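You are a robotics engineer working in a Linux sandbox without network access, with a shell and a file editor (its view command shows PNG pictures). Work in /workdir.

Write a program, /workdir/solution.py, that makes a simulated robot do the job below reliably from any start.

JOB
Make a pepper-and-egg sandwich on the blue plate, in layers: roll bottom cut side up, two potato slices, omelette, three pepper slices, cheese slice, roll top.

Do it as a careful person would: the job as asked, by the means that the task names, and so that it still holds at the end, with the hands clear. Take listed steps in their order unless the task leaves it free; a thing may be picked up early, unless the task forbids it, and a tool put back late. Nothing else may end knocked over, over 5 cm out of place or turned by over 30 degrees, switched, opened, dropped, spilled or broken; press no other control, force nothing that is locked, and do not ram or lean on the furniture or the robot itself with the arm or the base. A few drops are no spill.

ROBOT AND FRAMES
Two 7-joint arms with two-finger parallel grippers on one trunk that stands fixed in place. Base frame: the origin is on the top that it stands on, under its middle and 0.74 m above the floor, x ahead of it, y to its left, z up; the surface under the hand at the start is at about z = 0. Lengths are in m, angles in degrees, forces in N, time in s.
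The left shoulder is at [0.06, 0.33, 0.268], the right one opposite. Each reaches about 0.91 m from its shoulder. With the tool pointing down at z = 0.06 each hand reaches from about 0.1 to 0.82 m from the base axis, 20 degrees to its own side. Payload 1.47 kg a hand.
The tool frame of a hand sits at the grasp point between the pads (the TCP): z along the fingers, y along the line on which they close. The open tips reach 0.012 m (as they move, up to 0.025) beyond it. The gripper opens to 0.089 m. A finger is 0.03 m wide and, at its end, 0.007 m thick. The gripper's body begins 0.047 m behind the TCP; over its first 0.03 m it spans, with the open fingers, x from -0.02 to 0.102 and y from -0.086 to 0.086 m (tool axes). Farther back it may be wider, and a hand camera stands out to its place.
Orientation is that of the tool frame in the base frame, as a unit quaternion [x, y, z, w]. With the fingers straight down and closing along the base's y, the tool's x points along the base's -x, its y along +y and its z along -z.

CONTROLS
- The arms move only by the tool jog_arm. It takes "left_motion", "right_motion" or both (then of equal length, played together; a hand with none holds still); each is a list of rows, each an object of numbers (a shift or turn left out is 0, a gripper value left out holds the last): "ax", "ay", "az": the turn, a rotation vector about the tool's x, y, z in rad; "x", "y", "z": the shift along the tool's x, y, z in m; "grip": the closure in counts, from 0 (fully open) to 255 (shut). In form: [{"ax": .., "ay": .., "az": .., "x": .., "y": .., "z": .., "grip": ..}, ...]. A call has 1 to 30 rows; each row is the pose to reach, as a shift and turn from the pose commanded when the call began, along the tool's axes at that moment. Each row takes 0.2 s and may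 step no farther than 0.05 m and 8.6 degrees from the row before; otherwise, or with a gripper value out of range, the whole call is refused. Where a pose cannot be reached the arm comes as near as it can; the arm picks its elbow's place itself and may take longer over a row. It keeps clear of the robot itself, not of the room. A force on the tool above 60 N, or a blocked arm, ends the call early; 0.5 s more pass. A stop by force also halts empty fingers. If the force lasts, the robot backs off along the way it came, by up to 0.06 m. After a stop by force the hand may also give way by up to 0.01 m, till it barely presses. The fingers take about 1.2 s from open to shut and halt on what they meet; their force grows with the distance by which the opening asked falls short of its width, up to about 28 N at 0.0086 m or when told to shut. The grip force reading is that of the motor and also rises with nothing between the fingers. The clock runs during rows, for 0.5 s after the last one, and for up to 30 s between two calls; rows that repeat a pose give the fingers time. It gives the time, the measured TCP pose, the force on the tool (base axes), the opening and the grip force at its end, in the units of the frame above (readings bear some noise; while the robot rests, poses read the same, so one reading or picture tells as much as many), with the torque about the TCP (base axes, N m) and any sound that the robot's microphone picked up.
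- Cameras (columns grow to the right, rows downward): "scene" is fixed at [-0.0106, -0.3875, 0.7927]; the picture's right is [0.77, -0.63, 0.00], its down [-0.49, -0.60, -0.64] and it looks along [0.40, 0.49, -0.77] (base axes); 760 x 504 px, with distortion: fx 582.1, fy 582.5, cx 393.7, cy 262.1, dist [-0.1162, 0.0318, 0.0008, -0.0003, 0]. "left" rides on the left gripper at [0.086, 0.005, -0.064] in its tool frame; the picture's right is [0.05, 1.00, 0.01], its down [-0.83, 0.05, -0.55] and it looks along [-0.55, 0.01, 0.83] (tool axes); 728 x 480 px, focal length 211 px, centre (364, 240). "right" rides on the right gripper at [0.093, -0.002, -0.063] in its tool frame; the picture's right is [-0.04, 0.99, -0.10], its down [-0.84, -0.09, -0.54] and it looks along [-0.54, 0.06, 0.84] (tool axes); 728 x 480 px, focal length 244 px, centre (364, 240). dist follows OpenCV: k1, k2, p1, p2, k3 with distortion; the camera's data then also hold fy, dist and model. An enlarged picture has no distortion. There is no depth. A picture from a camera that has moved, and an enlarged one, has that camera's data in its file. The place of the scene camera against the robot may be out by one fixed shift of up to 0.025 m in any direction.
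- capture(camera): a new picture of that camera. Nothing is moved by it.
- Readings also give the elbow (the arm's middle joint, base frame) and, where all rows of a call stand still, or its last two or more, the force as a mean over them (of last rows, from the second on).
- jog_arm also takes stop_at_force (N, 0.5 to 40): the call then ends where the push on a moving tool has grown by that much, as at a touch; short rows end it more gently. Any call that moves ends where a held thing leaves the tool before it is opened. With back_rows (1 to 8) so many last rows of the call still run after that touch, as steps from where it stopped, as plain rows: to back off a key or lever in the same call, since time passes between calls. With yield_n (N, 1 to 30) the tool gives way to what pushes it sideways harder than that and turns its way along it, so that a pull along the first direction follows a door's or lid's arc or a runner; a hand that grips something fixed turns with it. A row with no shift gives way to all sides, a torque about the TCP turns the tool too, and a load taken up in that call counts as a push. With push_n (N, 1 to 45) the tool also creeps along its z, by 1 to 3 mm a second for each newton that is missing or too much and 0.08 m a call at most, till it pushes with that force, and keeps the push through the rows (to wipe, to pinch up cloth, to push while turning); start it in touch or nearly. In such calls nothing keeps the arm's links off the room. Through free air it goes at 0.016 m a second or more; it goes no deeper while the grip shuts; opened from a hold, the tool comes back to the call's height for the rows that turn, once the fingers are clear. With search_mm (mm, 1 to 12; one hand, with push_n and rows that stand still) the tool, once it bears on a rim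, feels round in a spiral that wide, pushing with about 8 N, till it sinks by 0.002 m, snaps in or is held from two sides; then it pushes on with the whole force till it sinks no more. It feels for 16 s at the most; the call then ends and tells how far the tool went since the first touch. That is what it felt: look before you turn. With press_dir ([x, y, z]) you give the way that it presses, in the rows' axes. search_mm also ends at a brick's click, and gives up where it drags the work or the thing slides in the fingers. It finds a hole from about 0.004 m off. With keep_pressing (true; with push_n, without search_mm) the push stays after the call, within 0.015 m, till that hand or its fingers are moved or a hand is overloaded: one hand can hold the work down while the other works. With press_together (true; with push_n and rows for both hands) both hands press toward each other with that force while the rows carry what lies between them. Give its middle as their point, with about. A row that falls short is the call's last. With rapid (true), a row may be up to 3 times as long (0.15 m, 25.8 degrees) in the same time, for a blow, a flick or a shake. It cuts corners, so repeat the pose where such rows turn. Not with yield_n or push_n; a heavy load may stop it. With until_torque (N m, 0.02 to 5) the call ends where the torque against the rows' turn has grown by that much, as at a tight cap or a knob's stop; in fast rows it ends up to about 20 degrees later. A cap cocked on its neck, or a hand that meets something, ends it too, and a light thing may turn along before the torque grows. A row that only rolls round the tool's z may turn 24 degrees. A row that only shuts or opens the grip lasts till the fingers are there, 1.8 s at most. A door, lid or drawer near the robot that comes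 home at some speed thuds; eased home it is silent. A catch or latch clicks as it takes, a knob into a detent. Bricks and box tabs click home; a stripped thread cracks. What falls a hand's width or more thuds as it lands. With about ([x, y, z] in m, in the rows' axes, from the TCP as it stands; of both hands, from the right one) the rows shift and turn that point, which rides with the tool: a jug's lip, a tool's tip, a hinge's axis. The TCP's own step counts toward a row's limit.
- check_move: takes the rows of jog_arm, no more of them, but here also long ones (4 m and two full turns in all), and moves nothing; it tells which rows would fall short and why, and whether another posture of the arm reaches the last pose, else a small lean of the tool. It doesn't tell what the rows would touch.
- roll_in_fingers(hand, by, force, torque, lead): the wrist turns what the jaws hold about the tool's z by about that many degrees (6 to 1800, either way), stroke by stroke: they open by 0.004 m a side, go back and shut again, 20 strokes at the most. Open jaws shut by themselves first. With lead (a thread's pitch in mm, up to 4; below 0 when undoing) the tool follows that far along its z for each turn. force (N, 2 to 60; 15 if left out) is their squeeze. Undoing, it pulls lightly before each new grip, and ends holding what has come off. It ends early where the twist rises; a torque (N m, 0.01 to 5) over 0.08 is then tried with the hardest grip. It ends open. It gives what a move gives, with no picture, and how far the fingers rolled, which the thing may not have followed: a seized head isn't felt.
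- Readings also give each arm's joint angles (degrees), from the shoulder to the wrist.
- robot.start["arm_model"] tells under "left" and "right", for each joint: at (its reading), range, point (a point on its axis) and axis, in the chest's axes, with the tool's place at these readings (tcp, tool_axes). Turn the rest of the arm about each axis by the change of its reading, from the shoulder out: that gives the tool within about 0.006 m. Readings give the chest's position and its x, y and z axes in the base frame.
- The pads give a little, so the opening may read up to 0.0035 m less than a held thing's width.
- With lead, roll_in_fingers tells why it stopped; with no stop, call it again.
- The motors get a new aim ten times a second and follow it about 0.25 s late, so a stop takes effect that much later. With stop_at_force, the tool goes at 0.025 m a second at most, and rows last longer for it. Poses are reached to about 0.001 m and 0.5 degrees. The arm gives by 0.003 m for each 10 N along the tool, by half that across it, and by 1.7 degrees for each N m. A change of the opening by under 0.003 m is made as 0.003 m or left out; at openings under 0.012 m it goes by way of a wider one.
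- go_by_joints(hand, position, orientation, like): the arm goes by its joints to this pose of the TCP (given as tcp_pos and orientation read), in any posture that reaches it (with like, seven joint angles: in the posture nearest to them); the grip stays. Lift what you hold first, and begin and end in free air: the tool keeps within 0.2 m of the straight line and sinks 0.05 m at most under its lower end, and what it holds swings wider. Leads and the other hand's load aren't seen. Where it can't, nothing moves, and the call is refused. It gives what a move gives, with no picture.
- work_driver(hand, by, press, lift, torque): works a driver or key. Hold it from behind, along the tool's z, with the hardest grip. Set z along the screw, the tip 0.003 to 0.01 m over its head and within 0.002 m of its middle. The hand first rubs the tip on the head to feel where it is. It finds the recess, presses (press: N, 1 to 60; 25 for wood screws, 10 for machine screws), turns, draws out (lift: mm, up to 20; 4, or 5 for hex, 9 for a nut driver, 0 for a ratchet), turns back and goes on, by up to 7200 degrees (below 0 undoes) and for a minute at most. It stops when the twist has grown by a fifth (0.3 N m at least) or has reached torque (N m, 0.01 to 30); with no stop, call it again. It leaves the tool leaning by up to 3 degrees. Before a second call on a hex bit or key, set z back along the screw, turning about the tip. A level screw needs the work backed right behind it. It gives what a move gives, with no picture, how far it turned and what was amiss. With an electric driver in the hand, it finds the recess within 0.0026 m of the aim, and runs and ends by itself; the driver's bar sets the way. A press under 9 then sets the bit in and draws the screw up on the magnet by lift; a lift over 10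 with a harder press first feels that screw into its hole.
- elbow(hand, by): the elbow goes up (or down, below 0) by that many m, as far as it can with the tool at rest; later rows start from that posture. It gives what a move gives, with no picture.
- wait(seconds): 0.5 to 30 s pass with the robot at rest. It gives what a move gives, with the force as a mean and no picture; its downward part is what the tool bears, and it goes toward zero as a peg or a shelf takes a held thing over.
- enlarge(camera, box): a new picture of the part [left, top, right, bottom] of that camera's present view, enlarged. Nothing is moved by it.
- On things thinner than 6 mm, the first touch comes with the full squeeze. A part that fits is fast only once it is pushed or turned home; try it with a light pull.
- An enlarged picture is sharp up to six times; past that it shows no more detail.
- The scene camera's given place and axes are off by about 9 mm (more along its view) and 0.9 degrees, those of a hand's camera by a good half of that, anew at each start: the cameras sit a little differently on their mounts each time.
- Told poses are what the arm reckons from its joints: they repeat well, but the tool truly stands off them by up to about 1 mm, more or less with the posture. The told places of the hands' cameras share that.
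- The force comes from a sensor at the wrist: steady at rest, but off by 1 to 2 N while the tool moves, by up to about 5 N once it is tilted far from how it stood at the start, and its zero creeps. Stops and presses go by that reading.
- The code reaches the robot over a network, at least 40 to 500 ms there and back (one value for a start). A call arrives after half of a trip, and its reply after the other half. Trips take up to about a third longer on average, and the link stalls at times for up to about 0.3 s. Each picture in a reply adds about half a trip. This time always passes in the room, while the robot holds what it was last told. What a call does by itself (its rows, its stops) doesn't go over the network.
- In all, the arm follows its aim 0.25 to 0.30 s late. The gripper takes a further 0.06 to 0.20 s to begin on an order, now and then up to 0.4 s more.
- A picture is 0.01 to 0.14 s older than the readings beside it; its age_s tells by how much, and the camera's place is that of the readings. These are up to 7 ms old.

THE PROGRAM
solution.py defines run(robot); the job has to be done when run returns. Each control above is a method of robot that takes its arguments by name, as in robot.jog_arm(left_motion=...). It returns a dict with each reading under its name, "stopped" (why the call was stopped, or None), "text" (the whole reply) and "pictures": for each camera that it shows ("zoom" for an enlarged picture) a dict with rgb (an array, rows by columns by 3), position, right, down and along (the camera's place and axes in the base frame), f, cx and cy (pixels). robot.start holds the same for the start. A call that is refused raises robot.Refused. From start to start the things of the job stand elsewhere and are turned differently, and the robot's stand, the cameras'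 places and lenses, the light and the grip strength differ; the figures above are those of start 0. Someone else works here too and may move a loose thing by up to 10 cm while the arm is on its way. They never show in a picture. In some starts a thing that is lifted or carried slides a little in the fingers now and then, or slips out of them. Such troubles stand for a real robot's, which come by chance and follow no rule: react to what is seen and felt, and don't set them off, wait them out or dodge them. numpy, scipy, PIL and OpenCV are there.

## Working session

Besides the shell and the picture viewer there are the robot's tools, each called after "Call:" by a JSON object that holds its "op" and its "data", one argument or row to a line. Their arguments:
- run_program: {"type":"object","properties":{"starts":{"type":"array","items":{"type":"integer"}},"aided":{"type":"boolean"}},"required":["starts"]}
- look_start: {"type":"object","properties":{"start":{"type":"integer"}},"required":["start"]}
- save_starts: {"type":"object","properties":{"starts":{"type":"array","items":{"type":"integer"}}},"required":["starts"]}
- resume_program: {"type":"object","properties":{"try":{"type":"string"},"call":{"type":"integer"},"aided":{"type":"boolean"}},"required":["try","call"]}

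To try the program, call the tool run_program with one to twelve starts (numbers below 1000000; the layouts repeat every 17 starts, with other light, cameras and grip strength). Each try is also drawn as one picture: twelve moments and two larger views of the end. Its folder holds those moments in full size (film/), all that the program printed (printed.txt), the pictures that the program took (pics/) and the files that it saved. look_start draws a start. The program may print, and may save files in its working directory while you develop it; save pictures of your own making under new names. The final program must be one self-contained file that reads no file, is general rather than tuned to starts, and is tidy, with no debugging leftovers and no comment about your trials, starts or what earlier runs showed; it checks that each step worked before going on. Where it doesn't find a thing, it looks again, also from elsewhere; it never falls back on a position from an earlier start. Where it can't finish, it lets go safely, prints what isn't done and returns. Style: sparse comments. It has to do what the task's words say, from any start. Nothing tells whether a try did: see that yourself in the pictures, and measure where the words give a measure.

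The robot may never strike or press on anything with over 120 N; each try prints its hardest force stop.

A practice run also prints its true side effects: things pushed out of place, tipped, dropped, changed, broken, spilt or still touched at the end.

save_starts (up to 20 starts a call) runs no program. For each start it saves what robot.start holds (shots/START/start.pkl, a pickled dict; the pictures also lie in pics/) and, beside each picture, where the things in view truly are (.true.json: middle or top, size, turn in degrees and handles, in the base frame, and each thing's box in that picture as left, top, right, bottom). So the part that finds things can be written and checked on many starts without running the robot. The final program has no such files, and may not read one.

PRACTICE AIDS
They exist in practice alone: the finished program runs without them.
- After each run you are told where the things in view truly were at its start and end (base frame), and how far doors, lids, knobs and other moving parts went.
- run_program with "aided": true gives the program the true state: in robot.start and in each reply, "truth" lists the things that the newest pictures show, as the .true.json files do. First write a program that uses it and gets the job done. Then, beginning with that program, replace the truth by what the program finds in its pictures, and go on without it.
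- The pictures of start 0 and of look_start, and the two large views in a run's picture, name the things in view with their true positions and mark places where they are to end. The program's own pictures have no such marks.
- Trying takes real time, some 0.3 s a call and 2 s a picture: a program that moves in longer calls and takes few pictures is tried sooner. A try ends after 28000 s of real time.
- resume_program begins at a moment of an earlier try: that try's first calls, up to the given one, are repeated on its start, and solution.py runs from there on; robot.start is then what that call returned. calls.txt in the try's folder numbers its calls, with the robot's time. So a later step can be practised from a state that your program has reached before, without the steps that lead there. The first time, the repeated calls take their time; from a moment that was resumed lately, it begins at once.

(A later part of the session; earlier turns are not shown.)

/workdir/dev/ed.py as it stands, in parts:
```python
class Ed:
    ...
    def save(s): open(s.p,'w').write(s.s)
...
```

```bash
cd /workdir; cat dev/p2_task.py
```

```text
# ---------------------------------------------------------------- moving

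class Setback(Exception):
    """A step did not work, but may on another go."""


class OutOfReach(Setback):
    """A move fell short."""


class NotSeen(Exception):
    """A thing was not found from anywhere."""


POSTS = np.array([[0.06, 0.33], [0.06, -0.33], [0.03, 0.0]])  # the arms' columns and the mast between them
FAR_LIMIT = 0.6                                               # the hand's camera stays short of the wall
ROOMY = 0.38                                                  # so far ahead a hand can turn freely
TRAVEL_HEIGHT = 0.15
FINGER_WIDTH, FINGER_THICKNESS = 0.03, 0.0075
UNDERSIDE = np.array([[x, y, -0.047] for x in (-0.02, 0.02, 0.06, 0.102) for y in (-0.07, -0.035, 0, 0.035, 0.07)])


def downward(yaw, pitch=0.0):
    return turn(yaw) @ DOWNWARD @ turn(pitch, "y")


def above(pos, height):
    return np.r_[pos[:2], max(pos[2], height)]


class Hand:
    def __init__(self, robot, side):
        self.robot, self.side, self.reply = robot, side, robot.start
        self.sign = 1 if side == "left" else -1
        self.shoulder = np.array([0.06, 0.33 * self.sign])
        self.asked, self.home = self.opening, (self.pos, self.rot)
        self.shortfalls = 0
        picture = robot.capture(camera=side)["pictures"][side]
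        axes = Rotation.from_matrix(np.c_[picture["right"], picture["down"], picture["along"]]).as_matrix()
        self.told = Mount(self.rot.T @ (picture["position"] - self.pos), self.rot.T @ axes)
        self.mount = replace(self.told)

    def read(self, name):
        return np.array(self.reply[f"{self.side}_{name}"], float)

    @property
    def pos(self):
        return self.read("tcp_pos")

    @property
    def rot(self):
        return Rotation.from_quat(self.read("orientation")).as_matrix()

    @property
    def opening(self):
        return float(self.read("gripper_width"))

    @property
    def squeeze(self):
        return float(self.read("gripper_force"))

    def holds(self):
        """Whether something is between the jaws; a faint squeeze is read several times."""
        if self.asked >= OPEN:
            return False
        squeezes = [self.squeeze]
        while np.mean(squeezes) < 0.35 + 0.9 / len(squeezes):
            if len(squeezes) == 6:
                return False
            self.wait()
            squeezes.append(self.squeeze)
        return True

    def look(self):
        picture = self.robot.capture(camera=self.side)["pictures"][self.side]
        rot = np.c_[picture["right"], picture["down"], picture["along"]] @ self.told.rot.T
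        return View(picture, self.mount, picture["position"] - rot @ self.told.pos, rot, self.opening)

    def ease(self, pos):
        """How far a place lies inside the ring that this hand reaches from above, and clear of the other arm."""
        radius, apart = (np.linalg.norm(pos[:2] - self.shoulder * [1, side]) for side in (1, -1))
        return min(radius - 0.2, 0.71 - radius, 4 * (apart - 0.18), 0.06)

    def bearing(self, pos):
        dx, dy = pos[:2] - self.shoulder
        return np.degrees(np.arctan2(dy, dx))

    def wrist(self, pos, rot):
        """About where the last joint stands in that pose, with the elbow up."""
        yaw = np.degrees(np.arctan2(-rot[1, 0], -rot[0, 0]))
        return self.sign * (yaw - self.bearing(pos)) % 360 - 180

    def awkwardness(self, pos, rot):
        wrist, camera = self.wrist(pos, rot), (pos + 0.12 * rot[:, 0])[:2]
        return (abs(wrist + 70) / 180 + max(abs(wrist) - 160, 0) / 10 + 100 * max(camera[0] - FAR_LIMIT, 0)
                + 60 * max(0.16 - np.linalg.norm(POSTS - camera, axis=1).min(), 0))

    def way(self, pos, rot, heading=None):
        """A way that turns as the wrist allows: the pose at each share of it, and its whole turn.
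        It is straight, or curves so as to end along a heading."""
        start, start_rot = self.pos, self.rot
        joint = self.read("joint angles")[6]
        wrist = joint + wrap(self.wrist(start, start_rot) - joint, 360)
        goal = (self.wrist(pos, rot) + 200) % 360 - 200
        yaw = self.bearing(pos) - self.bearing(start) + self.sign * (goal - wrist)
        lean = Rotation.from_matrix((turn(yaw) @ start_rot).T @ rot).as_rotvec()
        late = np.zeros(3) if heading is None else heading * ((pos - start) @ heading)

        def pose(share):
            early = share if heading is None else share * (2 - share)
            return (start + early * (pos - start - late) + share ** 2 * late,
                    turn(early * yaw) @ start_rot @ spin(early * lean))

        return pose, abs(yaw) + np.degrees(np.linalg.norm(lean))

    def row(self, pos, rot):
        values = *(self.rot.T @ (pos - self.pos)), *Rotation.from_matrix(self.rot.T @ rot).as_rotvec()
        return dict(zip(("x", "y", "z", "ax", "ay", "az"), map(float, values)))

    def is_at(self, pos, rot):
        return np.linalg.norm(pos - self.pos) < 0.008 and Rotation.from_matrix(self.rot.T @ rot).magnitude() < 0.05

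    def reaches(self, places, rot):
        pose, _ = self.way(places[0], rot)
        rows = [self.row(*pose(share)) for share in (0.25, 0.5, 0.75)] + [self.row(pos, rot) for pos in places]
        return "fall short" not in self.robot.check_move(**{f"{self.side}_motion": rows})["text"]

    def jog(self, rows, **options):
        try:
            self.reply = self.robot.jog_arm(**{f"{self.side}_motion": rows}, **options)
        except self.robot.Refused as refusal:
            raise Setback(f"a move was refused ({refusal})") from refusal
        return not self.reply["stopped"]

    def wait(self, seconds=0.5):
        self.reply = self.robot.wait(seconds=seconds)

    def glide(self, pos, rot=None, step=0.04, heading=None, **options):
        """Goes to a pose. False if it was stopped."""
        pos = np.array(pos, float)
        pose, degrees = self.way(pos, self.rot if rot is None else rot, heading)
        rows = max(np.linalg.norm(pos - self.pos) / step, degrees / 7.5) * (1 if heading is None else 1.3)
        if options:
            shares = np.linspace(0, 1, int(rows) + 2)[1:]
        else:
            shares = (1 - np.cos(np.linspace(0, np.pi, int(rows * np.pi / 2) + 3)[1:])) / 2
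        for part in np.array_split(shares, np.ceil(len(shares) / 30)):
            if not self.jog([self.row(*pose(share)) for share in part], **options):
                return False
            if not self.is_at(*pose(part[-1])):
                self.shortfalls += 1
                raise OutOfReach(f"the {self.side} hand does not reach {pos.round(3)}")
        return True

    def move(self, pos, rot=None, step=0.04):
        if not self.glide(pos, rot, step):
            raise Setback(f"the {self.side} hand was {self.reply['stopped']}")

    def raise_elbow(self):
        if abs(self.read("joint angles")[2]) > 25:
            try:
                self.reply = self.robot.elbow(hand=self.side, by=0.3)
            except self.robot.Refused:
                pass

    def rise(self):
        """Goes straight up, edging outward where the other arm's shoulder is in the way."""
        for _ in range(5):
            if self.pos[2] > TRAVEL_HEIGHT - 0.02:
                return
            try:
                self.move(above(self.pos, TRAVEL_HEIGHT - 0.01), step=0.025)
            except Setback:
                self.feel(self.pos + [0.02 * np.sign(ROOMY - self.pos[0]), 0, 0], 4.0, 3 * MM)
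        raise Setback(f"the {self.side} hand cannot rise")

    def detour(self, pos, rot):
        """Poses that lead to that one, turning only where there is room."""
        roomy = np.r_[ROOMY, 0.7 * self.pos[1], max(self.pos[2], pos[2])]
        return (roomy, self.rot), (roomy, rot), (pos, rot)

    def travel(self, pos, rot):
        """Takes the empty hand to a pose by way of free air."""
        self.rise()
        self.raise_elbow()
        try:
            self.move(above(pos, TRAVEL_HEIGHT), rot)
        except Setback:
            for pose in self.detour(above(pos, TRAVEL_HEIGHT), rot):
                self.raise_elbow()
                self.move(*pose)
        self.raise_elbow()
        if pos[2] < TRAVEL_HEIGHT:
            self.move(pos, rot)

    def park(self):
        pos, rot = np.array([0.33, 0.54 * self.sign, 0.27]), downward(110 * self.sign)
        if not self.is_at(pos, rot):
            self.travel(pos, rot)

    def feel(self, pos, force=2.0, step=1.5 * MM):
        """Creeps toward a place; tells whether it touched something. An early touch has to be felt twice."""
        for _ in range(2):
            if self.glide(pos, step=step, stop_at_force=force):
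                return False
            if np.linalg.norm(pos - self.pos) < 0.009:
                break
        return True

    def free_side(self):
        """With one finger resting on something: on which side of the tool's y the other one is."""
        torque = self.read("torque")
        self.move(self.pos + self.rot[:, 2] * MM)
        side = 1 if (self.read("torque") - torque) @ self.rot[:, 0] > 0 else -1
        self.move(self.pos - self.rot[:, 2] * MM)
        return side

    def set_opening(self, opening):
        self.asked = min(opening, OPEN)
        if not self.jog([{"grip": float(255 * (1 - self.asked / OPEN))}] * 3):
            self.wait(1.0)

    def settle(self):
        """Waits till the jaws are at rest."""
        for _ in range(8):
            opening, squeeze = self.opening, self.squeeze
            self.wait()
            if abs(self.opening - opening) < 0.6 * MM and abs(self.squeeze - squeeze) < 1.5:
                break

    def pinch(self, opening):
        """Closes in one go, since jaws that halt just short of the opening asked drive on hard; then eases off.
        Tells whether it holds something."""
        for asked in (opening, opening - 3.5 * MM):
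            self.set_opening(asked)
            self.settle()
            if self.opening - asked > 2.8 * MM:
                self.set_opening(self.opening - 2.1 * MM)
            if self.holds():
                return True
        return False


# ---------------------------------------------------------------- the job

# Each part in its order: what it is, and where it goes along the roll, counted away from the griddle.
PARTS = ((BOTTOM, 0), (POTATO, 0.036), (POTATO, -0.036), (OMELETTE, 0), (PEPPER, 0.036), (PEPPER, 0),
         (PEPPER, -0.036), (CHEESE, 0), (LID, 0))
WANTED = Counter([PLATE, GRIDDLE, *(kind for kind, _ in PARTS)])
WORK_AREA = ((0.09, 0.68), (-0.52, 0.47))
SURVEY = (((0.39, 0.12, 0.30), 0, 22), ((0.37, 0.0, 0.27), 90, 0),
          ((0.37, 0.13, 0.27), 170, 12), ((0.36, 0.20, 0.22), 255, 10))  # for the left hand; mirrored for the right
SURE = 0.55
FLOOR = 4 * MM  # of the plate, over its foot
RIMS = {GRIDDLE: 4 * MM, PLATE: 15 * MM}
PINCH = {BOTTOM: 8.5 * MM, POTATO: 3.8 * MM, OMELETTE: 4.6 * MM, PEPPER: 4.1 * MM, CHEESE: 3.2 * MM,
         LID: 8.5 * MM}  # how far under its seen width the jaws are sent
GRIP_ANGLES = {POTATO: {0: 0, 90: 4 * MM, 25: 6 * MM, -25: 6 * MM, 55: 8 * MM, -55: 8 * MM},
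               PEPPER: {0: 0, 90: 7 * MM}}  # each with the room that it has to win


@dataclass
class Grip:
    merit: float
    manner: tuple
    foot: np.ndarray  # on the thing's underside, midway between the fingers
    rot: np.ndarray
    width: float
    opening: float

    def tcp(self, rot, height, opening):
        """Where the TCP is when the finger tips stand that high over the thing's underside.
        Leaning fingers hold by their lower corners, so these go toward the middle."""
        up = -self.rot[:, 2]
        slope = rot[:, 0] @ up
        offset = up * abs(slope) + (rot[:, 0] - up * slope) * np.clip(4 * slope, -1, 1)
        return self.foot + up * height + offset * FINGER_WIDTH / 2 - rot[:, 2] * tip_reach(opening)


def excludes(known, find):
    """Whether a find is a known thing over again, or would lie within it."""
    if (known.kind in RIMS) != (find.kind in RIMS) or not known.covers(find.pos):
        return False
    alike = 0.7 < find.size[1] / known.size[1] < 1.4 and 0.7 < find.size[0] / known.size[0] < 1.4
    return alike and find.covers(known.pos) or known.foot - 0.01 < find.pos[2] < known.top


def likeliest(merits, missing):
    """Of the finds, those that agree with each other and have the most merit together."""
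    ranked = sorted(merits, key=merits.get, reverse=True)
    rivals = [{better, worse} for better, worse in combinations(ranked, 2) if excludes(better, worse)]
    choices = [[]]
    for first in ranked:
        chosen = [first]
        for thing in ranked:
            if (thing is not first and sum(other.kind is thing.kind for other in chosen) < missing[thing.kind]
                    and not any({thing, other} in rivals for other in chosen)):
                chosen.append(thing)
        choices.append(chosen)
    return max(choices, key=lambda chosen: sum(map(merits.get, chosen)))


class Cook:
    def __init__(self, robot):
        self.hands = [Hand(robot, "right"), Hand(robot, "left")]
        self.hand = self.hands[0]
        self.things = []
        self.laid = {}
        self.plate = None
        self.board = 0.0
        self.onward = np.array([0.0, 1.0, 0.0])
        self.roll_widths = {BOTTOM: 0, LID: 0}
        self.deeper = 0.0
        self.tried = Counter()
        self.doubts = 0
        self.slipped = False

    @property
    def stack(self):
        return [self.laid[part] for part in sorted(self.laid)]

    @property
    def top_layer(self):
        return [thing for thing in self.stack if thing.kind is self.stack[-1].kind]

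    def known(self, kind):
        return [thing for thing in self.things if thing.kind is kind]

    def use(self, hand):
        for other in self.hands:
            if other is not hand:
                other.park()
        self.hand = hand

    def hands_for(self, pos):
        return sorted(self.hands, key=lambda hand: -hand.ease(pos) - 0.01 * hand.sign * pos[1]
                      - 0.001 * (hand is self.hand))

    # -------- finding things

    def survey_views(self, shift):
        views = []
        for hand in self.hands:
            self.use(hand)
            hand.park()
            for pos, yaw, pitch in SURVEY:
                hand.travel((pos + np.array(shift)) * [1, hand.sign, 1], downward(yaw * hand.sign, pitch))
                views.append(hand.look())
        return views

    def calibrate(self, views):
        """Finds the plate, and from it how the cameras truly sit."""
        mounts = [hand.mount for hand in self.hands]
        for view in views[::len(SURVEY)]:
            for hand in self.hands:
                hand.mount.pos, hand.mount.rot = hand.told.pos, hand.told.rot
            plate = Plan([view], 0.02, WORK_AREA).guesses(PLATE, 1)[0]
            fit([plate], views, [slack((20, 20, 15))], (15, 15, 10, 8, 5, 3, 2, 1, 1), mounts)
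            if sum(support(plate, [view])[0] < SURE for view in views) <= 1:
< truncated lines 362-512 >
...t - 0.3 * abs(shift)
                         - 2.5 * MM * self.tried[angle, shift] ** 2)
                grips.append(Grip(merit, (angle, shift), foot + rot[:, 1] * (gaps[1] - gaps[0]) / 2, rot,
                                  width, width + gaps.sum()))
        return max(grips, key=lambda grip: grip.merit)

    def clashes(self, pos, rot):
        """Whether the gripper's body would meet something in that pose."""
        points = pos + UNDERSIDE @ rot.T
        return any(np.any((thing.distance(points) < 0.008) & (points[:, 2] < thing.top + 4 * MM))
                   for thing in self.things + self.stack)

    def twists(self, grip):
        """The turns of the tool against a grip in which the hand can make it, the handiest first."""
        twists = [turn(flip) @ turn(lean, "y") for flip in (0, 180) for lean in (-30, -25, -20, -10, 0, 10, 20, 30)]
        for twist in sorted(twists, key=lambda twist: slant(twist) / 8 + max(slant(grip.rot @ twist) - 30, 0) / 4
                            + self.hand.awkwardness(grip.foot, grip.rot @ twist)):
            rot = grip.rot @ twist
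            hover, pos = (grip.tcp(rot, height, grip.opening) for height in (0.05, 0))
            if not self.clashes(pos, rot) and self.hand.reaches([above(hover, TRAVEL_HEIGHT), hover, pos], rot):
                yield twist

    def choose_hand(self, grip):
        """Takes a hand that can make the grip and returns its twist; others where a move has fallen short."""
        for hand in sorted(self.hands_for(grip.foot), key=lambda hand: hand.shortfalls):
            self.use(hand)
            hand.rise()
            hand.raise_elbow()
            twists = list(islice(self.twists(grip), hand.shortfalls + 1))
            if twists:
                return twists[-1]
        raise Setback(f"no hand reaches {grip.foot.round(3)}")

    def confirm(self, thing, sure):
        """Measures the thing anew from close by, unless the sandwich hides it."""
        views = self.unhidden([self.hand.look()], thing.peak)
        if support(thing, views)[1] < 0.4:
            return thing
        score, seen = refit(thing, views, slack((4, 4, 0.7), (0.5, 0.5), 4, 0.02), (3, 2, 1.5, 1),
                            LENGTHWISE if self.tried.total() < 3 else (0,))
        if score < sure or np.linalg.norm(seen.pos - thing.pos) > 0.007:
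            self.lose(thing, thing.pos, "is no longer where it was seen")
        return seen

    def clear_height(self, thing):
        """How far over the thing's underside open fingers are clear of it and of the sandwich beside it."""
        return max([thing.size[2]] + [other.top - thing.foot + 0.05 * np.sin(np.radians(thing.tilt))
                                      for other in self.stack if other.distance([thing.pos])[0] < 0.06])

    def nudge(self, thing, grip):
        """Pushes or drags the thing away from the ledge that a finger has come down on."""
        hand, across = self.hand, self.hand.rot[:, 1] * [1, 1, 0]
        rooms = {side: self.room(thing, grip.foot[None] + side * across * (grip.opening / 2 + FINGER_THICKNESS))
                 for side in (-1, 1)}
        side = max(rooms, key=rooms.get) if min(rooms.values()) < 5 * MM else hand.free_side()
        clear = (grip.opening - grip.width) / 2 + FINGER_THICKNESS + 1.5 * MM
        if rooms[side] > clear + 0.01 or not self.plate.covers(thing.pos):
            hand.feel(hand.pos + side * across * clear + UP * 0.5 * MM, 3.0, 3 * MM)
            hand.feel(hand.pos - UP * 4 * MM)
            hand.feel(hand.pos + side * across * 0.012 - UP * MM, 6.0, 3 * MM)

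    def roll_opening(self, kind, width, share):
        """The opening for a roll half, with the finger tips at that share of its height. A dent counts little."""
        width = self.roll_widths[kind] = max(width, self.roll_widths[kind] - 0.6 * MM)
        if kind is LID:
            width *= np.interp(share, *zip(*DOME))
        return width - PINCH[kind] - min(self.deeper, 6 * MM)

    def pick(self, thing):
        """Grips the thing; returns its pose in the tool's frame."""
        grip = self.plan_grip(thing)
        self.tried[grip.manner] += 1
        twist = self.choose_hand(grip)
        hand, height, rot = self.hand, thing.size[2], grip.rot @ twist
        clear = self.clear_height(thing)
        hand.travel(grip.tcp(rot, max(height + 0.04, clear + 0.015), OPEN), rot)
        seen = self.confirm(thing, SURE - 0.1)
        change = seen.rot @ thing.rot.T
        grip = replace(grip, foot=seen.pos + change @ (grip.foot - thing.pos), rot=change @ grip.rot,
                       width=grip.width * np.sqrt(seen.size[1] / thing.size[1]))
        thing.pos, thing.rot = seen.pos, seen.rot

        rot, up = grip.rot @ twist, thing.rot[:, 2]
        asked = grip.width - PINCH[thing.kind]
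        closed = asked + 2.5 * MM
        if thing.kind is CHEESE:
            hand.set_opening(0.025)
            hand.move(grip.tcp(rot, clear + 0.008, 0.025), rot, 0.02)
            if not hand.feel(grip.tcp(rot, -2 * MM, 0.025)):
                self.lose(thing, thing.pos, "is not felt where it was seen")
            error = up * ((hand.pos - grip.tcp(rot, height, 0.025)) @ up)
            grip.foot, thing.pos = grip.foot + error, thing.pos + error
            hand.move(hand.pos + up * 0.003)
            hand.set_opening(grip.opening)
            touched = hand.feel(grip.tcp(rot, 0, closed))
        else:
            hand.set_opening(grip.opening)
            hand.move(grip.tcp(rot, clear + 0.006, grip.opening), rot, 0.02)
            touched = hand.feel(grip.tcp(rot, -3.5 * MM, grip.opening), step=2 * MM)
        short = (hand.pos - grip.tcp(rot, 0, grip.opening)) @ up
        if touched and short > 0.3 * height + 0.5 * MM + 1.5 * MM * self.tried.total():
            if thing.kind is not CHEESE or short > 1.5 * height:  # a lower finger would push the block under it
                self.nudge(thing, grip)
            self.lose(thing, thing.pos, "has something in the fingers' way")
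        if thing.kind in self.roll_widths:
            asked = closed = self.roll_opening(thing.kind, grip.width, short / height)
        spare = 0.6 * MM if thing.kind in (CHEESE, LID) or short > 4 * MM else 2 * MM
        uphill = rot[:, 1] * np.clip(6 * rot[2, 1], -1, 1) * PINCH[thing.kind] / 2  # so it stays on what it leans on
        if touched:
            hand.move(hand.pos + up * (tip_reach(closed) - tip_reach(grip.opening) + spare) + uphill)
        elif thing.kind is not CHEESE:
            hand.move(grip.tcp(rot, spare, closed) + uphill)
        self.confirm(thing, SURE - 0.25)
        if not hand.pinch(asked):
            hand.set_opening(grip.opening)
            self.lose(thing, thing.pos, "was not caught")
        self.things.remove(thing)
        held = replace(thing, pos=hand.rot.T @ (thing.pos - hand.pos) * [1, 0, 1], rot=hand.rot.T @ thing.rot)
        hand.glide(hand.pos + up * 1.5 * MM)  # the jaws may shift as they take the weight
        hand.settle()
        self.deeper += np.interp(hand.squeeze, (0.5, 3), (2.5 * MM, 0))  # after a faint grip, any next one is firmer
        return held

    # -------- placing

    def in_hand(self, held):
        return replace(held, pos=self.hand.pos + self.hand.rot @ held.pos, rot=self.hand.rot @ held.rot)

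    def carry(self, held, pos, rot, step, heading=None):
        for _ in range(3):
            arrived = self.hand.glide(pos, rot, step, heading)
            if not arrived:
                self.hand.settle()
            if not self.hand.holds():
                self.slipped = True
                self.lose(held, self.hand.pos, "slipped out of the fingers")
            if arrived:
                return
        raise Setback(f"the {held.kind.name} cannot be carried on")

    def level(self, kind):
        return max([thing.top for thing in self.stack if thing.kind is not kind] + [self.plate.foot + FLOOR])

    def target(self, thing, part):
        """Where that part is to lie: over the roll's axis, spaced from what is already there of its layer.
        A slice that stands on edge is to lean so that it tips over."""
        base = self.laid.get(0, self.plate)
        axis = base.rot[:, 0] * (1 if base.rot[:, 0] @ self.onward > 0 else -1)
        drifts = [(other.pos - base.pos) @ axis - PARTS[index][1]
                  for index, other in self.laid.items() if other.kind is thing.kind]
        along = PARTS[part][1] + np.mean(drifts or 0)
        pos = np.r_[(base.pos + along * axis)[:2], self.level(thing.kind) + thing.size[2] / 2]
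        rot = turn(base.yaw + 90 * (thing.kind is PEPPER)) @ turn(35 * (thing.size[2] > thing.size[1]), "x")
        return replace(thing, pos=pos, rot=rot)

    def lies_well(self, thing, target):
        leeway = min(1 + 0.2 * self.tried.total(), 2)
        return (np.linalg.norm(thing.pos - target.pos) < 0.007 * leeway and max(thing.tilt, target.tilt) < 6
                and (thing.kind is POTATO or abs(wrap(thing.yaw - target.yaw)) < 9 * leeway))

    def tool_pose(self, held, target):
        """The handier of the tool's two poses that lay the thing there."""
        rot = target.rot @ held.rot.T
        if held.kind is POTATO:  # any turn will do, so the fingers keep to the roll's sides
            rot = turn(wrap(target.yaw - np.degrees(np.arctan2(rot[1, 0], rot[0, 0])))) @ rot
        rot = min((rot, turn(180) @ rot), key=lambda option: self.hand.awkwardness(target.pos, option))
        return target.pos - rot @ held.pos, rot

    def bring(self, held, pos, rot):
        """Carries the thing over a place, clear of all that stands about, and along the sandwich at the end."""
        thing = self.in_hand(held)
        height = self.hand.pos[2] - thing.to_base(thing.corners(SLAB))[:, 2].min() + 0.018 + max(
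            self.board + 0.025, *(other.peak for other in self.things + self.stack))
        if self.hand.pos[2] < height - 0.004:
            self.carry(held, above(self.hand.pos, height), None, 0.015)
        goal, heading = above(pos, self.hand.pos[2]), turn(self.plate.yaw)[:, 0]
        try:
            if not self.hand.is_at(goal, rot):
                self.carry(held, goal, rot, 0.04, heading)
        except OutOfReach:
            for pose in self.hand.detour(goal, rot):
                self.carry(held, *pose, 0.04)

    def lay(self, held, pos, rot):
        """Sets the thing down by touch and lets go; returns where it was left."""
        hand = self.hand
        self.bring(held, pos, rot)
        self.carry(held, pos + UP * 0.009, rot, 0.01)
        hand.feel(pos - UP * 0.007, 1.8, 1.2 * MM)
        thing = self.in_hand(held)
        hand.glide(hand.pos + UP * 0.6 * MM)
        hand.set_opening(max(hand.opening, held.size[1]) + 0.008)
        hand.move(hand.pos - hand.rot[:, 2] * 0.065, step=0.015)
        hand.set_opening(OPEN)
        return thing

    def place(self, held, target):
        """Brings the thing lengthwise over the plate, sees that the plate is still there, and lays it.
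        If it comes off the sandwich, the hand goes aside instead to see that the layer under it is in order."""
        hand, origin = self.hand, (self.hand.pos, self.hand.rot)
        pos, rot = self.tool_pose(held, target)
        halt, watched = self.tool_pose(held, replace(target, rot=turn(self.plate.yaw))), [self.plate]
        if self.top_layer and self.plate.covers(self.in_hand(held).pos):
            halt = max((pos + side * 0.075 * self.plate.rot[:, 1] for side in (-1, 1)),
                       key=lambda place: 20 * hand.ease(place) - hand.awkwardness(place, rot) + 2 * place[0]), rot
            watched += self.top_layer
        try:
            self.bring(held, *halt)
            views = [hand.look().without([self.in_hand(held)])]
            if self.doubts < 2 and any(self.is_gone(thing, views, 0.4) for thing in watched):
                self.doubts += 1
                raise Setback("the sandwich is not as it was left")
            return self.lay(held, pos, rot)
        except Setback:
            if hand.holds():
                self.things.append(self.lay(held, *origin))
                self.look_around(target.pos)
            raise

    def check(self, thing, target):
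        """Looks how the thing has come to lie; returns it if that will do."""
        if abs(thing.pos[2] - target.pos[2]) > 6.5 * MM:
            self.lose(thing, target.pos, "did not touch down at the height expected")
        thing = lying(thing.kind, np.r_[thing.pos[:2], target.pos[2]], thing.yaw, thing.size)
        score, thing = refit(thing, [self.hand.look()], slack((5, 5, 1), (1, 1), 5, 0.005), shifts=LENGTHWISE)
        if score < SURE - 0.15:
            self.lose(thing, target.pos, "is not seen where it was laid")
        if not self.lies_well(thing, target):
            self.lose(thing, target.pos, "lies askew")
        return thing

    def choose_thing(self, part):
        """One that already lies on the plate, else the one with the most room round it."""
        self.find(PLATE)
        things = self.find(PARTS[part][0])
        nearest = min(things, key=lambda thing: np.linalg.norm(thing.pos - self.target(thing, part).pos))
        if self.plate.covers(nearest.pos):
            return nearest
        return max(things, key=lambda thing: self.plan_grip(thing).merit)

    def add(self, part):
        """Lays the part, unless it already lies well and did not fall there."""
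        thing = self.choose_thing(part)
        target = self.target(thing, part)
        if self.lies_well(thing, target) and not self.slipped:
            self.things.remove(thing)
        else:
            self.slipped = False
            thing = self.check(self.place(self.pick(thing), target), target)
        self.laid[part] = thing
        self.tried.clear()
        self.doubts, self.deeper = 0, 0.0
        for hand in self.hands:
            hand.shortfalls = 0

    def to_do(self):
        return [part for part in range(len(PARTS)) if part not in self.laid]

    def build(self):
        setbacks = Counter()
        while self.to_do():
            part = self.to_do()[0]
            try:
                if self.plate is None:
                    self.first_survey()
                self.add(part)
            except Setback as setback:
                setbacks[part] += 1
                self.let_go()
                if setbacks[part] == 10:
                    raise
                print(f"Trying again: {setback}.")

    def withdraw(self):
        for hand in sorted(self.hands, key=lambda hand: hand is not self.hand):
            hand.move(above(hand.pos, 0.25))
            hand.travel(*hand.home)


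def run(robot):
    cook = Cook(robot)
    try:
        cook.build()
    except (Setback, NotSeen) as trouble:
        print(f"Not finished: {trouble}. Still to be laid: {', '.join(PARTS[part][0].name for part in cook.to_do())}.")
    try:
        cook.withdraw()
    except Setback as trouble:
        print(f"The hands are not back at their resting places: {trouble}.")
```

```bash
cd /workdir; sed -n 358,516p dev/p2_task.py
```

```text
                hand.mount.pos, hand.mount.rot = hand.told.pos, hand.told.rot
            plate = Plan([view], 0.02, WORK_AREA).guesses(PLATE, 1)[0]
            fit([plate], views, [slack((20, 20, 15))], (15, 15, 10, 8, 5, 3, 2, 1, 1), mounts)
            if sum(support(plate, [view])[0] < SURE for view in views) <= 1:
                self.board = plate.foot
                return True
        return False

    def first_survey(self):
        for shift in ((0, 0, 0), (-0.04, 0.02, 0.02), (0.04, -0.04, 0)):
            views = self.survey_views(shift)
            if self.calibrate(views):
                self.update(views, WORK_AREA)
                things = [thing for thing in self.things if thing.kind is not GRIDDLE]
                fit(things, views, [free_slack(thing) for thing in things], (3, 2, 1.5, 1, 1),
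                    [hand.mount for hand in self.hands])
                for griddle, plate in zip(self.known(GRIDDLE), self.known(PLATE)):
                    self.onward = plate.pos - griddle.pos
                return
        raise NotSeen("no blue plate is to be seen")

    def unhidden(self, views, height):
        """The views without those layers of the sandwich that may hide a thing at that height."""
        return [view.without([thing for thing in self.stack if thing.top > height + 3 * MM]) for view in views]

    def is_gone(self, thing, views, least=0.8):
        """Whether near views show enough of the thing's place, and not the thing."""
        views = self.unhidden([view for view in views if np.linalg.norm(view.pos - thing.pos) < 0.33], thing.peak)
        if support(thing, views)[1] <= least:
            return False
        score, seen = refit(thing, views, slack((3, 2, 1), yaw=2, size=0.005), (2.5, 1.5, 1),
                            LENGTHWISE if thing in self.stack else (0,))
        return score < SURE - 0.15 or np.linalg.norm(seen.pos - thing.pos) > 0.015

    def fallen(self, kind, views, area):
        """Candidates that lean on the sandwich or on a rim, as (belief, thing)."""
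        if kind is PEPPER:
            known = [thing for thing in self.things + self.stack if thing.kind is kind]
            guesses = red_lumps([view.without(known) for view in views], [*area, (self.board, self.board + 0.085)])
        else:
            plan = Plan(views, (self.board + self.level(kind)) / 2 + 0.012, area)
            guesses = [replace(guess, rot=guess.rot @ turn(pitch, "y"))
                       for guess in plan.guesses(kind, 8) for pitch in (-25, 25)
                       if self.plate.distance([guess.pos])[0] < 0.04]
        for guess in guesses:
            clear = self.unhidden(views, guess.peak)
            for _ in range(2):
                score, guess = refit(replace(guess, size=np.array(kind.size)), clear,
                                     slack((12, 12, 12), (30, 20), 20, 0.025), (10, 7, 5, 3, 2, 1.5, 1))
            yield score - 0.04, guess.unrolled() if kind is PEPPER else guess

    def add_finds(self, kinds, views, area, sure=SURE):
        found = []
        for kind in kinds:
            heights = [self.board + height for height in {CHEESE: (0.024, 0), PLATE: (0,)}.get(kind, (0.002,))]
            if self.stack and kind not in RIMS:
                heights.append(self.level(kind))
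                found += self.fallen(kind, views, area)
            for height in heights:
                found += search(kind, self.unhidden(views, height + kind.size[2]), height, area, WANTED[kind] + 6)
        missing = self.missing()
        merits = {thing: score - sure for score, thing in found if score > sure and thing.kind in missing and all(
            other in self.stack and other.top < thing.pos[2] and belief(other, views) < score
            for other in self.things + self.stack if excludes(other, thing))}
        self.things += likeliest(merits, missing)

    def missing(self):
        return WANTED - Counter(thing.kind for thing in self.things + self.stack)

    def update(self, views, area, sure=SURE):
        """Forgets what has left its place, and searches the area for all that is missing."""
        self.things = [thing for thing in self.things if not self.is_gone(thing, views)]
        if PLATE in self.missing():
            self.add_finds([PLATE], views, area)
        for plate in self.known(PLATE):
            for thing in self.stack:
                swing = turn(wrap(plate.yaw - self.plate.yaw))
                thing.pos = np.r_[plate.pos[:2], self.plate.pos[2]] + swing @ (thing.pos - self.plate.pos)
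                thing.rot = swing @ thing.rot
            self.plate = plate
            gone = [thing for thing in self.top_layer if self.is_gone(thing, views)]
            self.add_finds(self.missing(), views, area, sure)
            gone = [thing for thing in gone if not any(
                other.pos[2] > thing.top and other.distance([thing.pos])[0] < 0.02 for other in self.things)]
            self.laid = {part: thing for part, thing in self.laid.items() if thing not in gone}
            self.add_finds({thing.kind for thing in gone}, views, area)

    def look_around(self, place):
        centre = np.r_[np.clip(place[:2], (0.27, -0.42), (0.48, 0.36)), 0.2]
        if self.hand.ease(centre) < 0.02:
            self.use(self.hands_for(centre)[0])
        views = []
        for wrist in (40, 110, 180):
            self.hand.travel(centre, downward(self.hand.bearing(centre) + self.hand.sign * wrist))
            views.append(self.hand.look())
        self.update(views, [(middle - 0.22, middle + 0.22) for middle in place[:2]])

    def find(self, kind):
        """The loose things of a kind; if none is known, all food is sorted out anew from elsewhere."""
        for shift, sure in (((0.03, 0.08, -0.03), SURE), ((-0.05, 0.02, -0.04), SURE - 0.08)):
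            if not self.known(kind):
                self.things = [thing for thing in self.things if thing.kind in RIMS]
                self.update(self.survey_views(shift), WORK_AREA, sure)
        if not self.known(kind):
            raise NotSeen(f"no {kind.name} is to be seen")
        return self.known(kind)

    def let_go(self):
        """Sets down what the hand still holds, about where it is, and lifts the open hand."""
        hand = self.hand
        if hand.holds():
            for share in (0, 0.15, 0.3):
                with suppress(OutOfReach):
                    hand.feel(np.r_[hand.pos[0] + share * (ROOMY - hand.pos[0]), hand.pos[1], self.board], step=3 * MM)
                    break
            hand.set_opening(hand.opening + 0.02)
        hand.rise()
        if hand.opening < OPEN - 3 * MM:
            hand.set_opening(OPEN)

    def lose(self, thing, place, why):
        if thing in self.things:
            self.things.remove(thing)
        self.let_go()
        self.look_around(place)
        raise Setback(f"the {thing.kind.name} {why}")

    # -------- picking

    def room(self, thing, points):
        """The least distance from the points to what stands round the thing; if in it, the taller the worse."""
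        room = 1.0
        for other in self.things + self.stack:
            low = points[points[:, 2] < other.top - 3 * MM]
            if other is not thing and len(low):
                distance = other.distance(low)
                if other.kind in RIMS and other.covers(thing.pos):
                    distance = -distance - RIMS[other.kind]
                room = min(room, distance.min() if distance.min() > 0 else (low[:, 2].min() - other.top) / 3)
        return room

    def plan_grip(self, thing):
        finger = np.array([[x * FINGER_WIDTH / 2, y, 0] for x in (-1, 0, 1) for y in (0, FINGER_THICKNESS)])
        grips = []
        for angle, cost in GRIP_ANGLES.get(thing.kind, {0: 0}).items():
            rot = thing.rot @ downward(angle)
            width = 2 * np.max(thing.ring() @ turn(angle)[:2, 1])
            if thing.kind is PEPPER and angle:
                width -= 1.1 * MM  # its ends taper
            for shift in (0, -0.009, 0.009):
                foot = thing.pos + rot @ [shift, 0, thing.size[2] / 2]
                rooms = np.array([self.room(thing, foot + side * (finger + [0, width / 2, 0]) @ rot.T)
                                  for side in (-1, 1)])
                gaps = np.clip(rooms / 2, 2.5 * MM, (7, 3.5)[self.tried.total() // 2 % 2] * MM)
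                merit = (min(*rooms, 12 * MM, 3 * rooms.min() - 7 * MM) - cost - 0.3 * abs(shift)
                         - 2.5 * MM * self.tried[angle, shift] ** 2)
                grips.append(Grip(merit, (angle, shift), foot + rot[:, 1] * (gaps[1] - gaps[0]) / 2, rot,
                                  width, width + gaps.sum()))
        return max(grips, key=lambda grip: grip.merit)
```

View /workdir/runs/090_start714016/film.png

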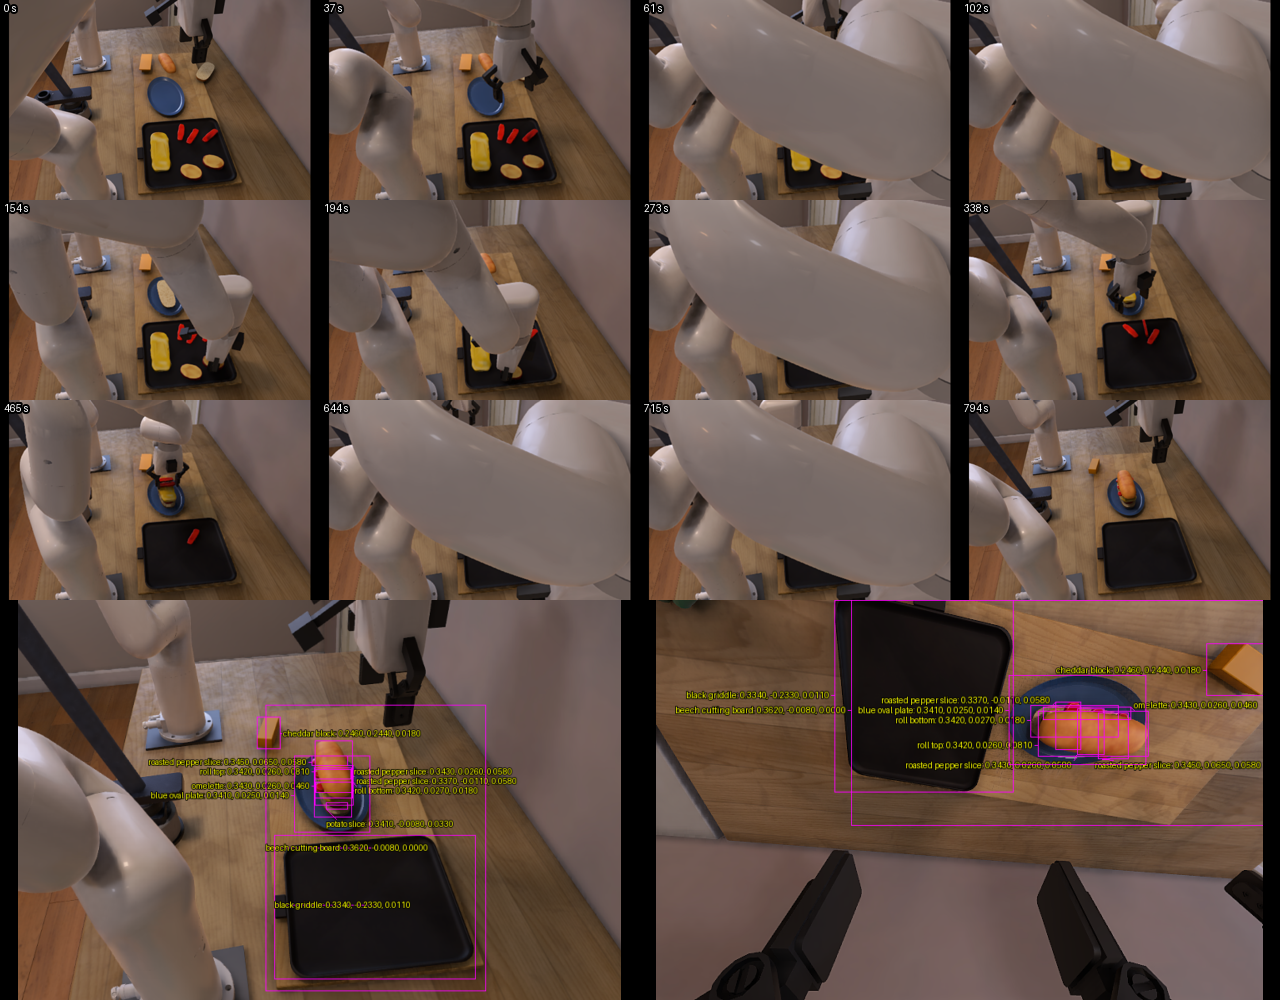

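```bash
cd /workdir; sed -n 290,459p runs/090_start714016/calls.txt | cut -c1-200; ls runs/090_start714016/pics | grep png | tr '\n' ' '
```

```text
290 499.3 s capture
291 501.4 s jog_arm
292 502.5 s wait
293 503.8 s jog_arm
294 504.9 s jog_arm
295 506.1 s wait
296 508.5 s jog_arm
297 511.6 s jog_arm
298 511.8 s capture
299 517.8 s jog_arm
300 519.3 s jog_arm
301 521.8 s jog_arm
302 522.9 s jog_arm
303 524.8 s jog_arm
304 527.1 s jog_arm
305 529.2 s jog_arm
306 529.5 s capture
307 530.7 s elbow
308 530.8 s check_move
309 531.8 s elbow
310 537.1 s jog_arm
311 538.8 s jog_arm
312 538.9 s capture
313 541.4 s jog_arm
314 542.7 s jog_arm
315 544.9 s jog_arm
316 546.0 s jog_arm
317 548.1 s jog_arm
318 550.2 s jog_arm
319 550.4 s capture
320 552.2 s jog_arm
321 553.4 s wait
322 554.7 s jog_arm
323 555.8 s jog_arm
324 556.9 s wait
325 558.8 s jog_arm
326 560.5 s jog_arm
327 561.7 s wait
328 562.8 s wait
329 564.0 s wait
330 565.1 s wait
331 566.2 s wait
332 567.4 s wait
333 568.5 s wait
334 569.7 s wait
335 570.8 s wait
336 572.0 s wait
337 573.1 s wait
338 574.6 s jog_arm
339 576.7 s jog_arm
340 582.8 s jog_arm
341 584.3 s elbow
342 584.4 s capture
343 588.4 s jog_arm
344 588.5 s capture
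345 592.5 s jog_arm
346 592.7 s capture
347 599.3 s jog_arm
348 603.0 s jog_arm
349 604.7 s elbow
350 605.0 s check_move
351 608.7 s jog_arm
352 610.4 s jog_arm
353 610.6 s capture
354 613.0 s jog_arm
355 614.3 s jog_arm
356 616.1 s jog_arm
357 617.2 s jog_arm
358 619.1 s jog_arm
359 620.5 s jog_arm
360 621.7 s jog_arm
361 622.8 s jog_arm
362 624.6 s jog_arm
363 626.0 s jog_arm
364 627.6 s jog_arm
365 628.8 s wait
366 629.9 s wait
367 631.1 s wait
368 632.2 s wait
369 633.3 s wait
370 635.8 s jog_arm
371 637.5 s jog_arm
372 644.2 s jog_arm
373 644.4 s capture
374 648.4 s jog_arm
375 648.5 s capture
376 652.5 s jog_arm
377 652.6 s capture
378 654.5 s check_move
379 659.4 s jog_arm
380 661.1 s jog_arm
381 661.2 s capture
382 663.4 s jog_arm
383 664.7 s jog_arm
384 666.9 s jog_arm
385 668.0 s jog_arm
386 669.9 s jog_arm
387 671.5 s jog_arm
388 673.2 s jog_arm
389 674.5 s jog_arm
390 676.2 s jog_arm
391 677.4 s wait
392 678.5 s wait
393 679.6 s jog_arm
394 680.7 s jog_arm
395 682.6 s jog_arm
396 684.9 s jog_arm
397 686.6 s jog_arm
398 690.3 s jog_arm
399 690.4 s capture
400 694.4 s jog_arm
401 694.5 s capture
402 698.5 s jog_arm
403 698.6 s capture
404 700.8 s check_move
405 704.9 s jog_arm
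406 706.6 s jog_arm
407 706.8 s capture
408 709.2 s jog_arm
409 710.5 s jog_arm
410 712.4 s jog_arm
411 713.5 s jog_arm
412 715.4 s jog_arm
413 717.5 s jog_arm
414 717.6 s capture
415 719.4 s jog_arm
416 720.5 s wait
417 721.6 s jog_arm
418 722.8 s wait
419 725.3 s jog_arm
420 728.5 s jog_arm
421 728.7 s capture
422 730.0 s jog_arm
423 732.3 s jog_arm
424 733.4 s jog_arm
425 735.1 s jog_arm
426 737.4 s jog_arm
427 739.3 s jog_arm
428 739.4 s capture
429 740.6 s elbow
430 740.8 s check_move
431 741.8 s elbow
432 744.7 s jog_arm
433 746.2 s jog_arm
434 746.3 s capture
435 748.4 s jog_arm
436 749.9 s jog_arm
437 754.1 s jog_arm
438 755.2 s jog_arm
439 755.4 s capture
440 757.4 s jog_arm
441 758.6 s wait
442 759.7 s jog_arm
443 760.8 s wait
444 762.0 s wait
445 764.7 s jog_arm
446 768.0 s jog_arm
447 768.1 s capture
448 769.5 s jog_arm
449 771.8 s jog_arm
450 772.9 s jog_arm
451 774.0 s jog_arm
452 775.7 s jog_arm
453 778.0 s jog_arm
454 779.7 s jog_arm
455 779.8 s capture
456 781.7 s jog_arm
457 786.4 s jog_arm
458 788.4 s jog_arm
459 794.1 s jog_arm
000_left.png 000_right.png 000_scene.png 001_right.png 002_left.png 011_right.png 014_right.png 017_right.png 021_right.png 029_left.png 032_left.png 036_left.png 040_left.png 052_left.png 058_left.png 068_left.png 078_left.png 086_right.png 092_right.png 102_right.png 110_right.png 118_right.png 123_right.png 133_right.png 141_right.png 151_left.png 157_left.png 166_left.png 173_left.png 181_right.png 186_right.png 211_right.png 213_right.png 216_right.png 223_right.png 228_right.png 237_right.png 247_right.png 254_right.png 260_right.png 268_right.png 279_right.png 283_right.png 288_right.png 292_right.png 299_right.png 304_right.png 313_right.png 321_right.png 328_right.png 333_right.png 341_right.png 350_right.png 356_right.png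 364_right.png 388_right.png 390_right.png 392_right.png 400_left.png 421_left.png 423_left.png 425_left.png 429_left.png 448_left.png 450_left.png 452_left.png 456_left.png 464_left.png 471_left.png 478_left.png 484_left.png 490_left.png 498_left.png 506_left.png 
```

```bash
cd /workdir; python3 - <<E
from PIL import Image, ImageDraw
import glob
d='runs/090_start714016/pics/'
names=['356_right','364_right','388_right','390_right','392_right','400_left','421_left','423_left','429_left','448_left','456_left','464_left']
W,H=546,360
im=Image.new('RGB',(W*3,H*4))
for i,n in enumerate(names):
    p=Image.open(d+n+'.png').convert('RGB').resize((W,H))
    ImageDraw.Draw(p).text((4,4),n,fill='yellow')
    im.paste(p,(i%3*W,i//3*H))
im.save('dev/o.png')
E
```

```text
(no output)
```

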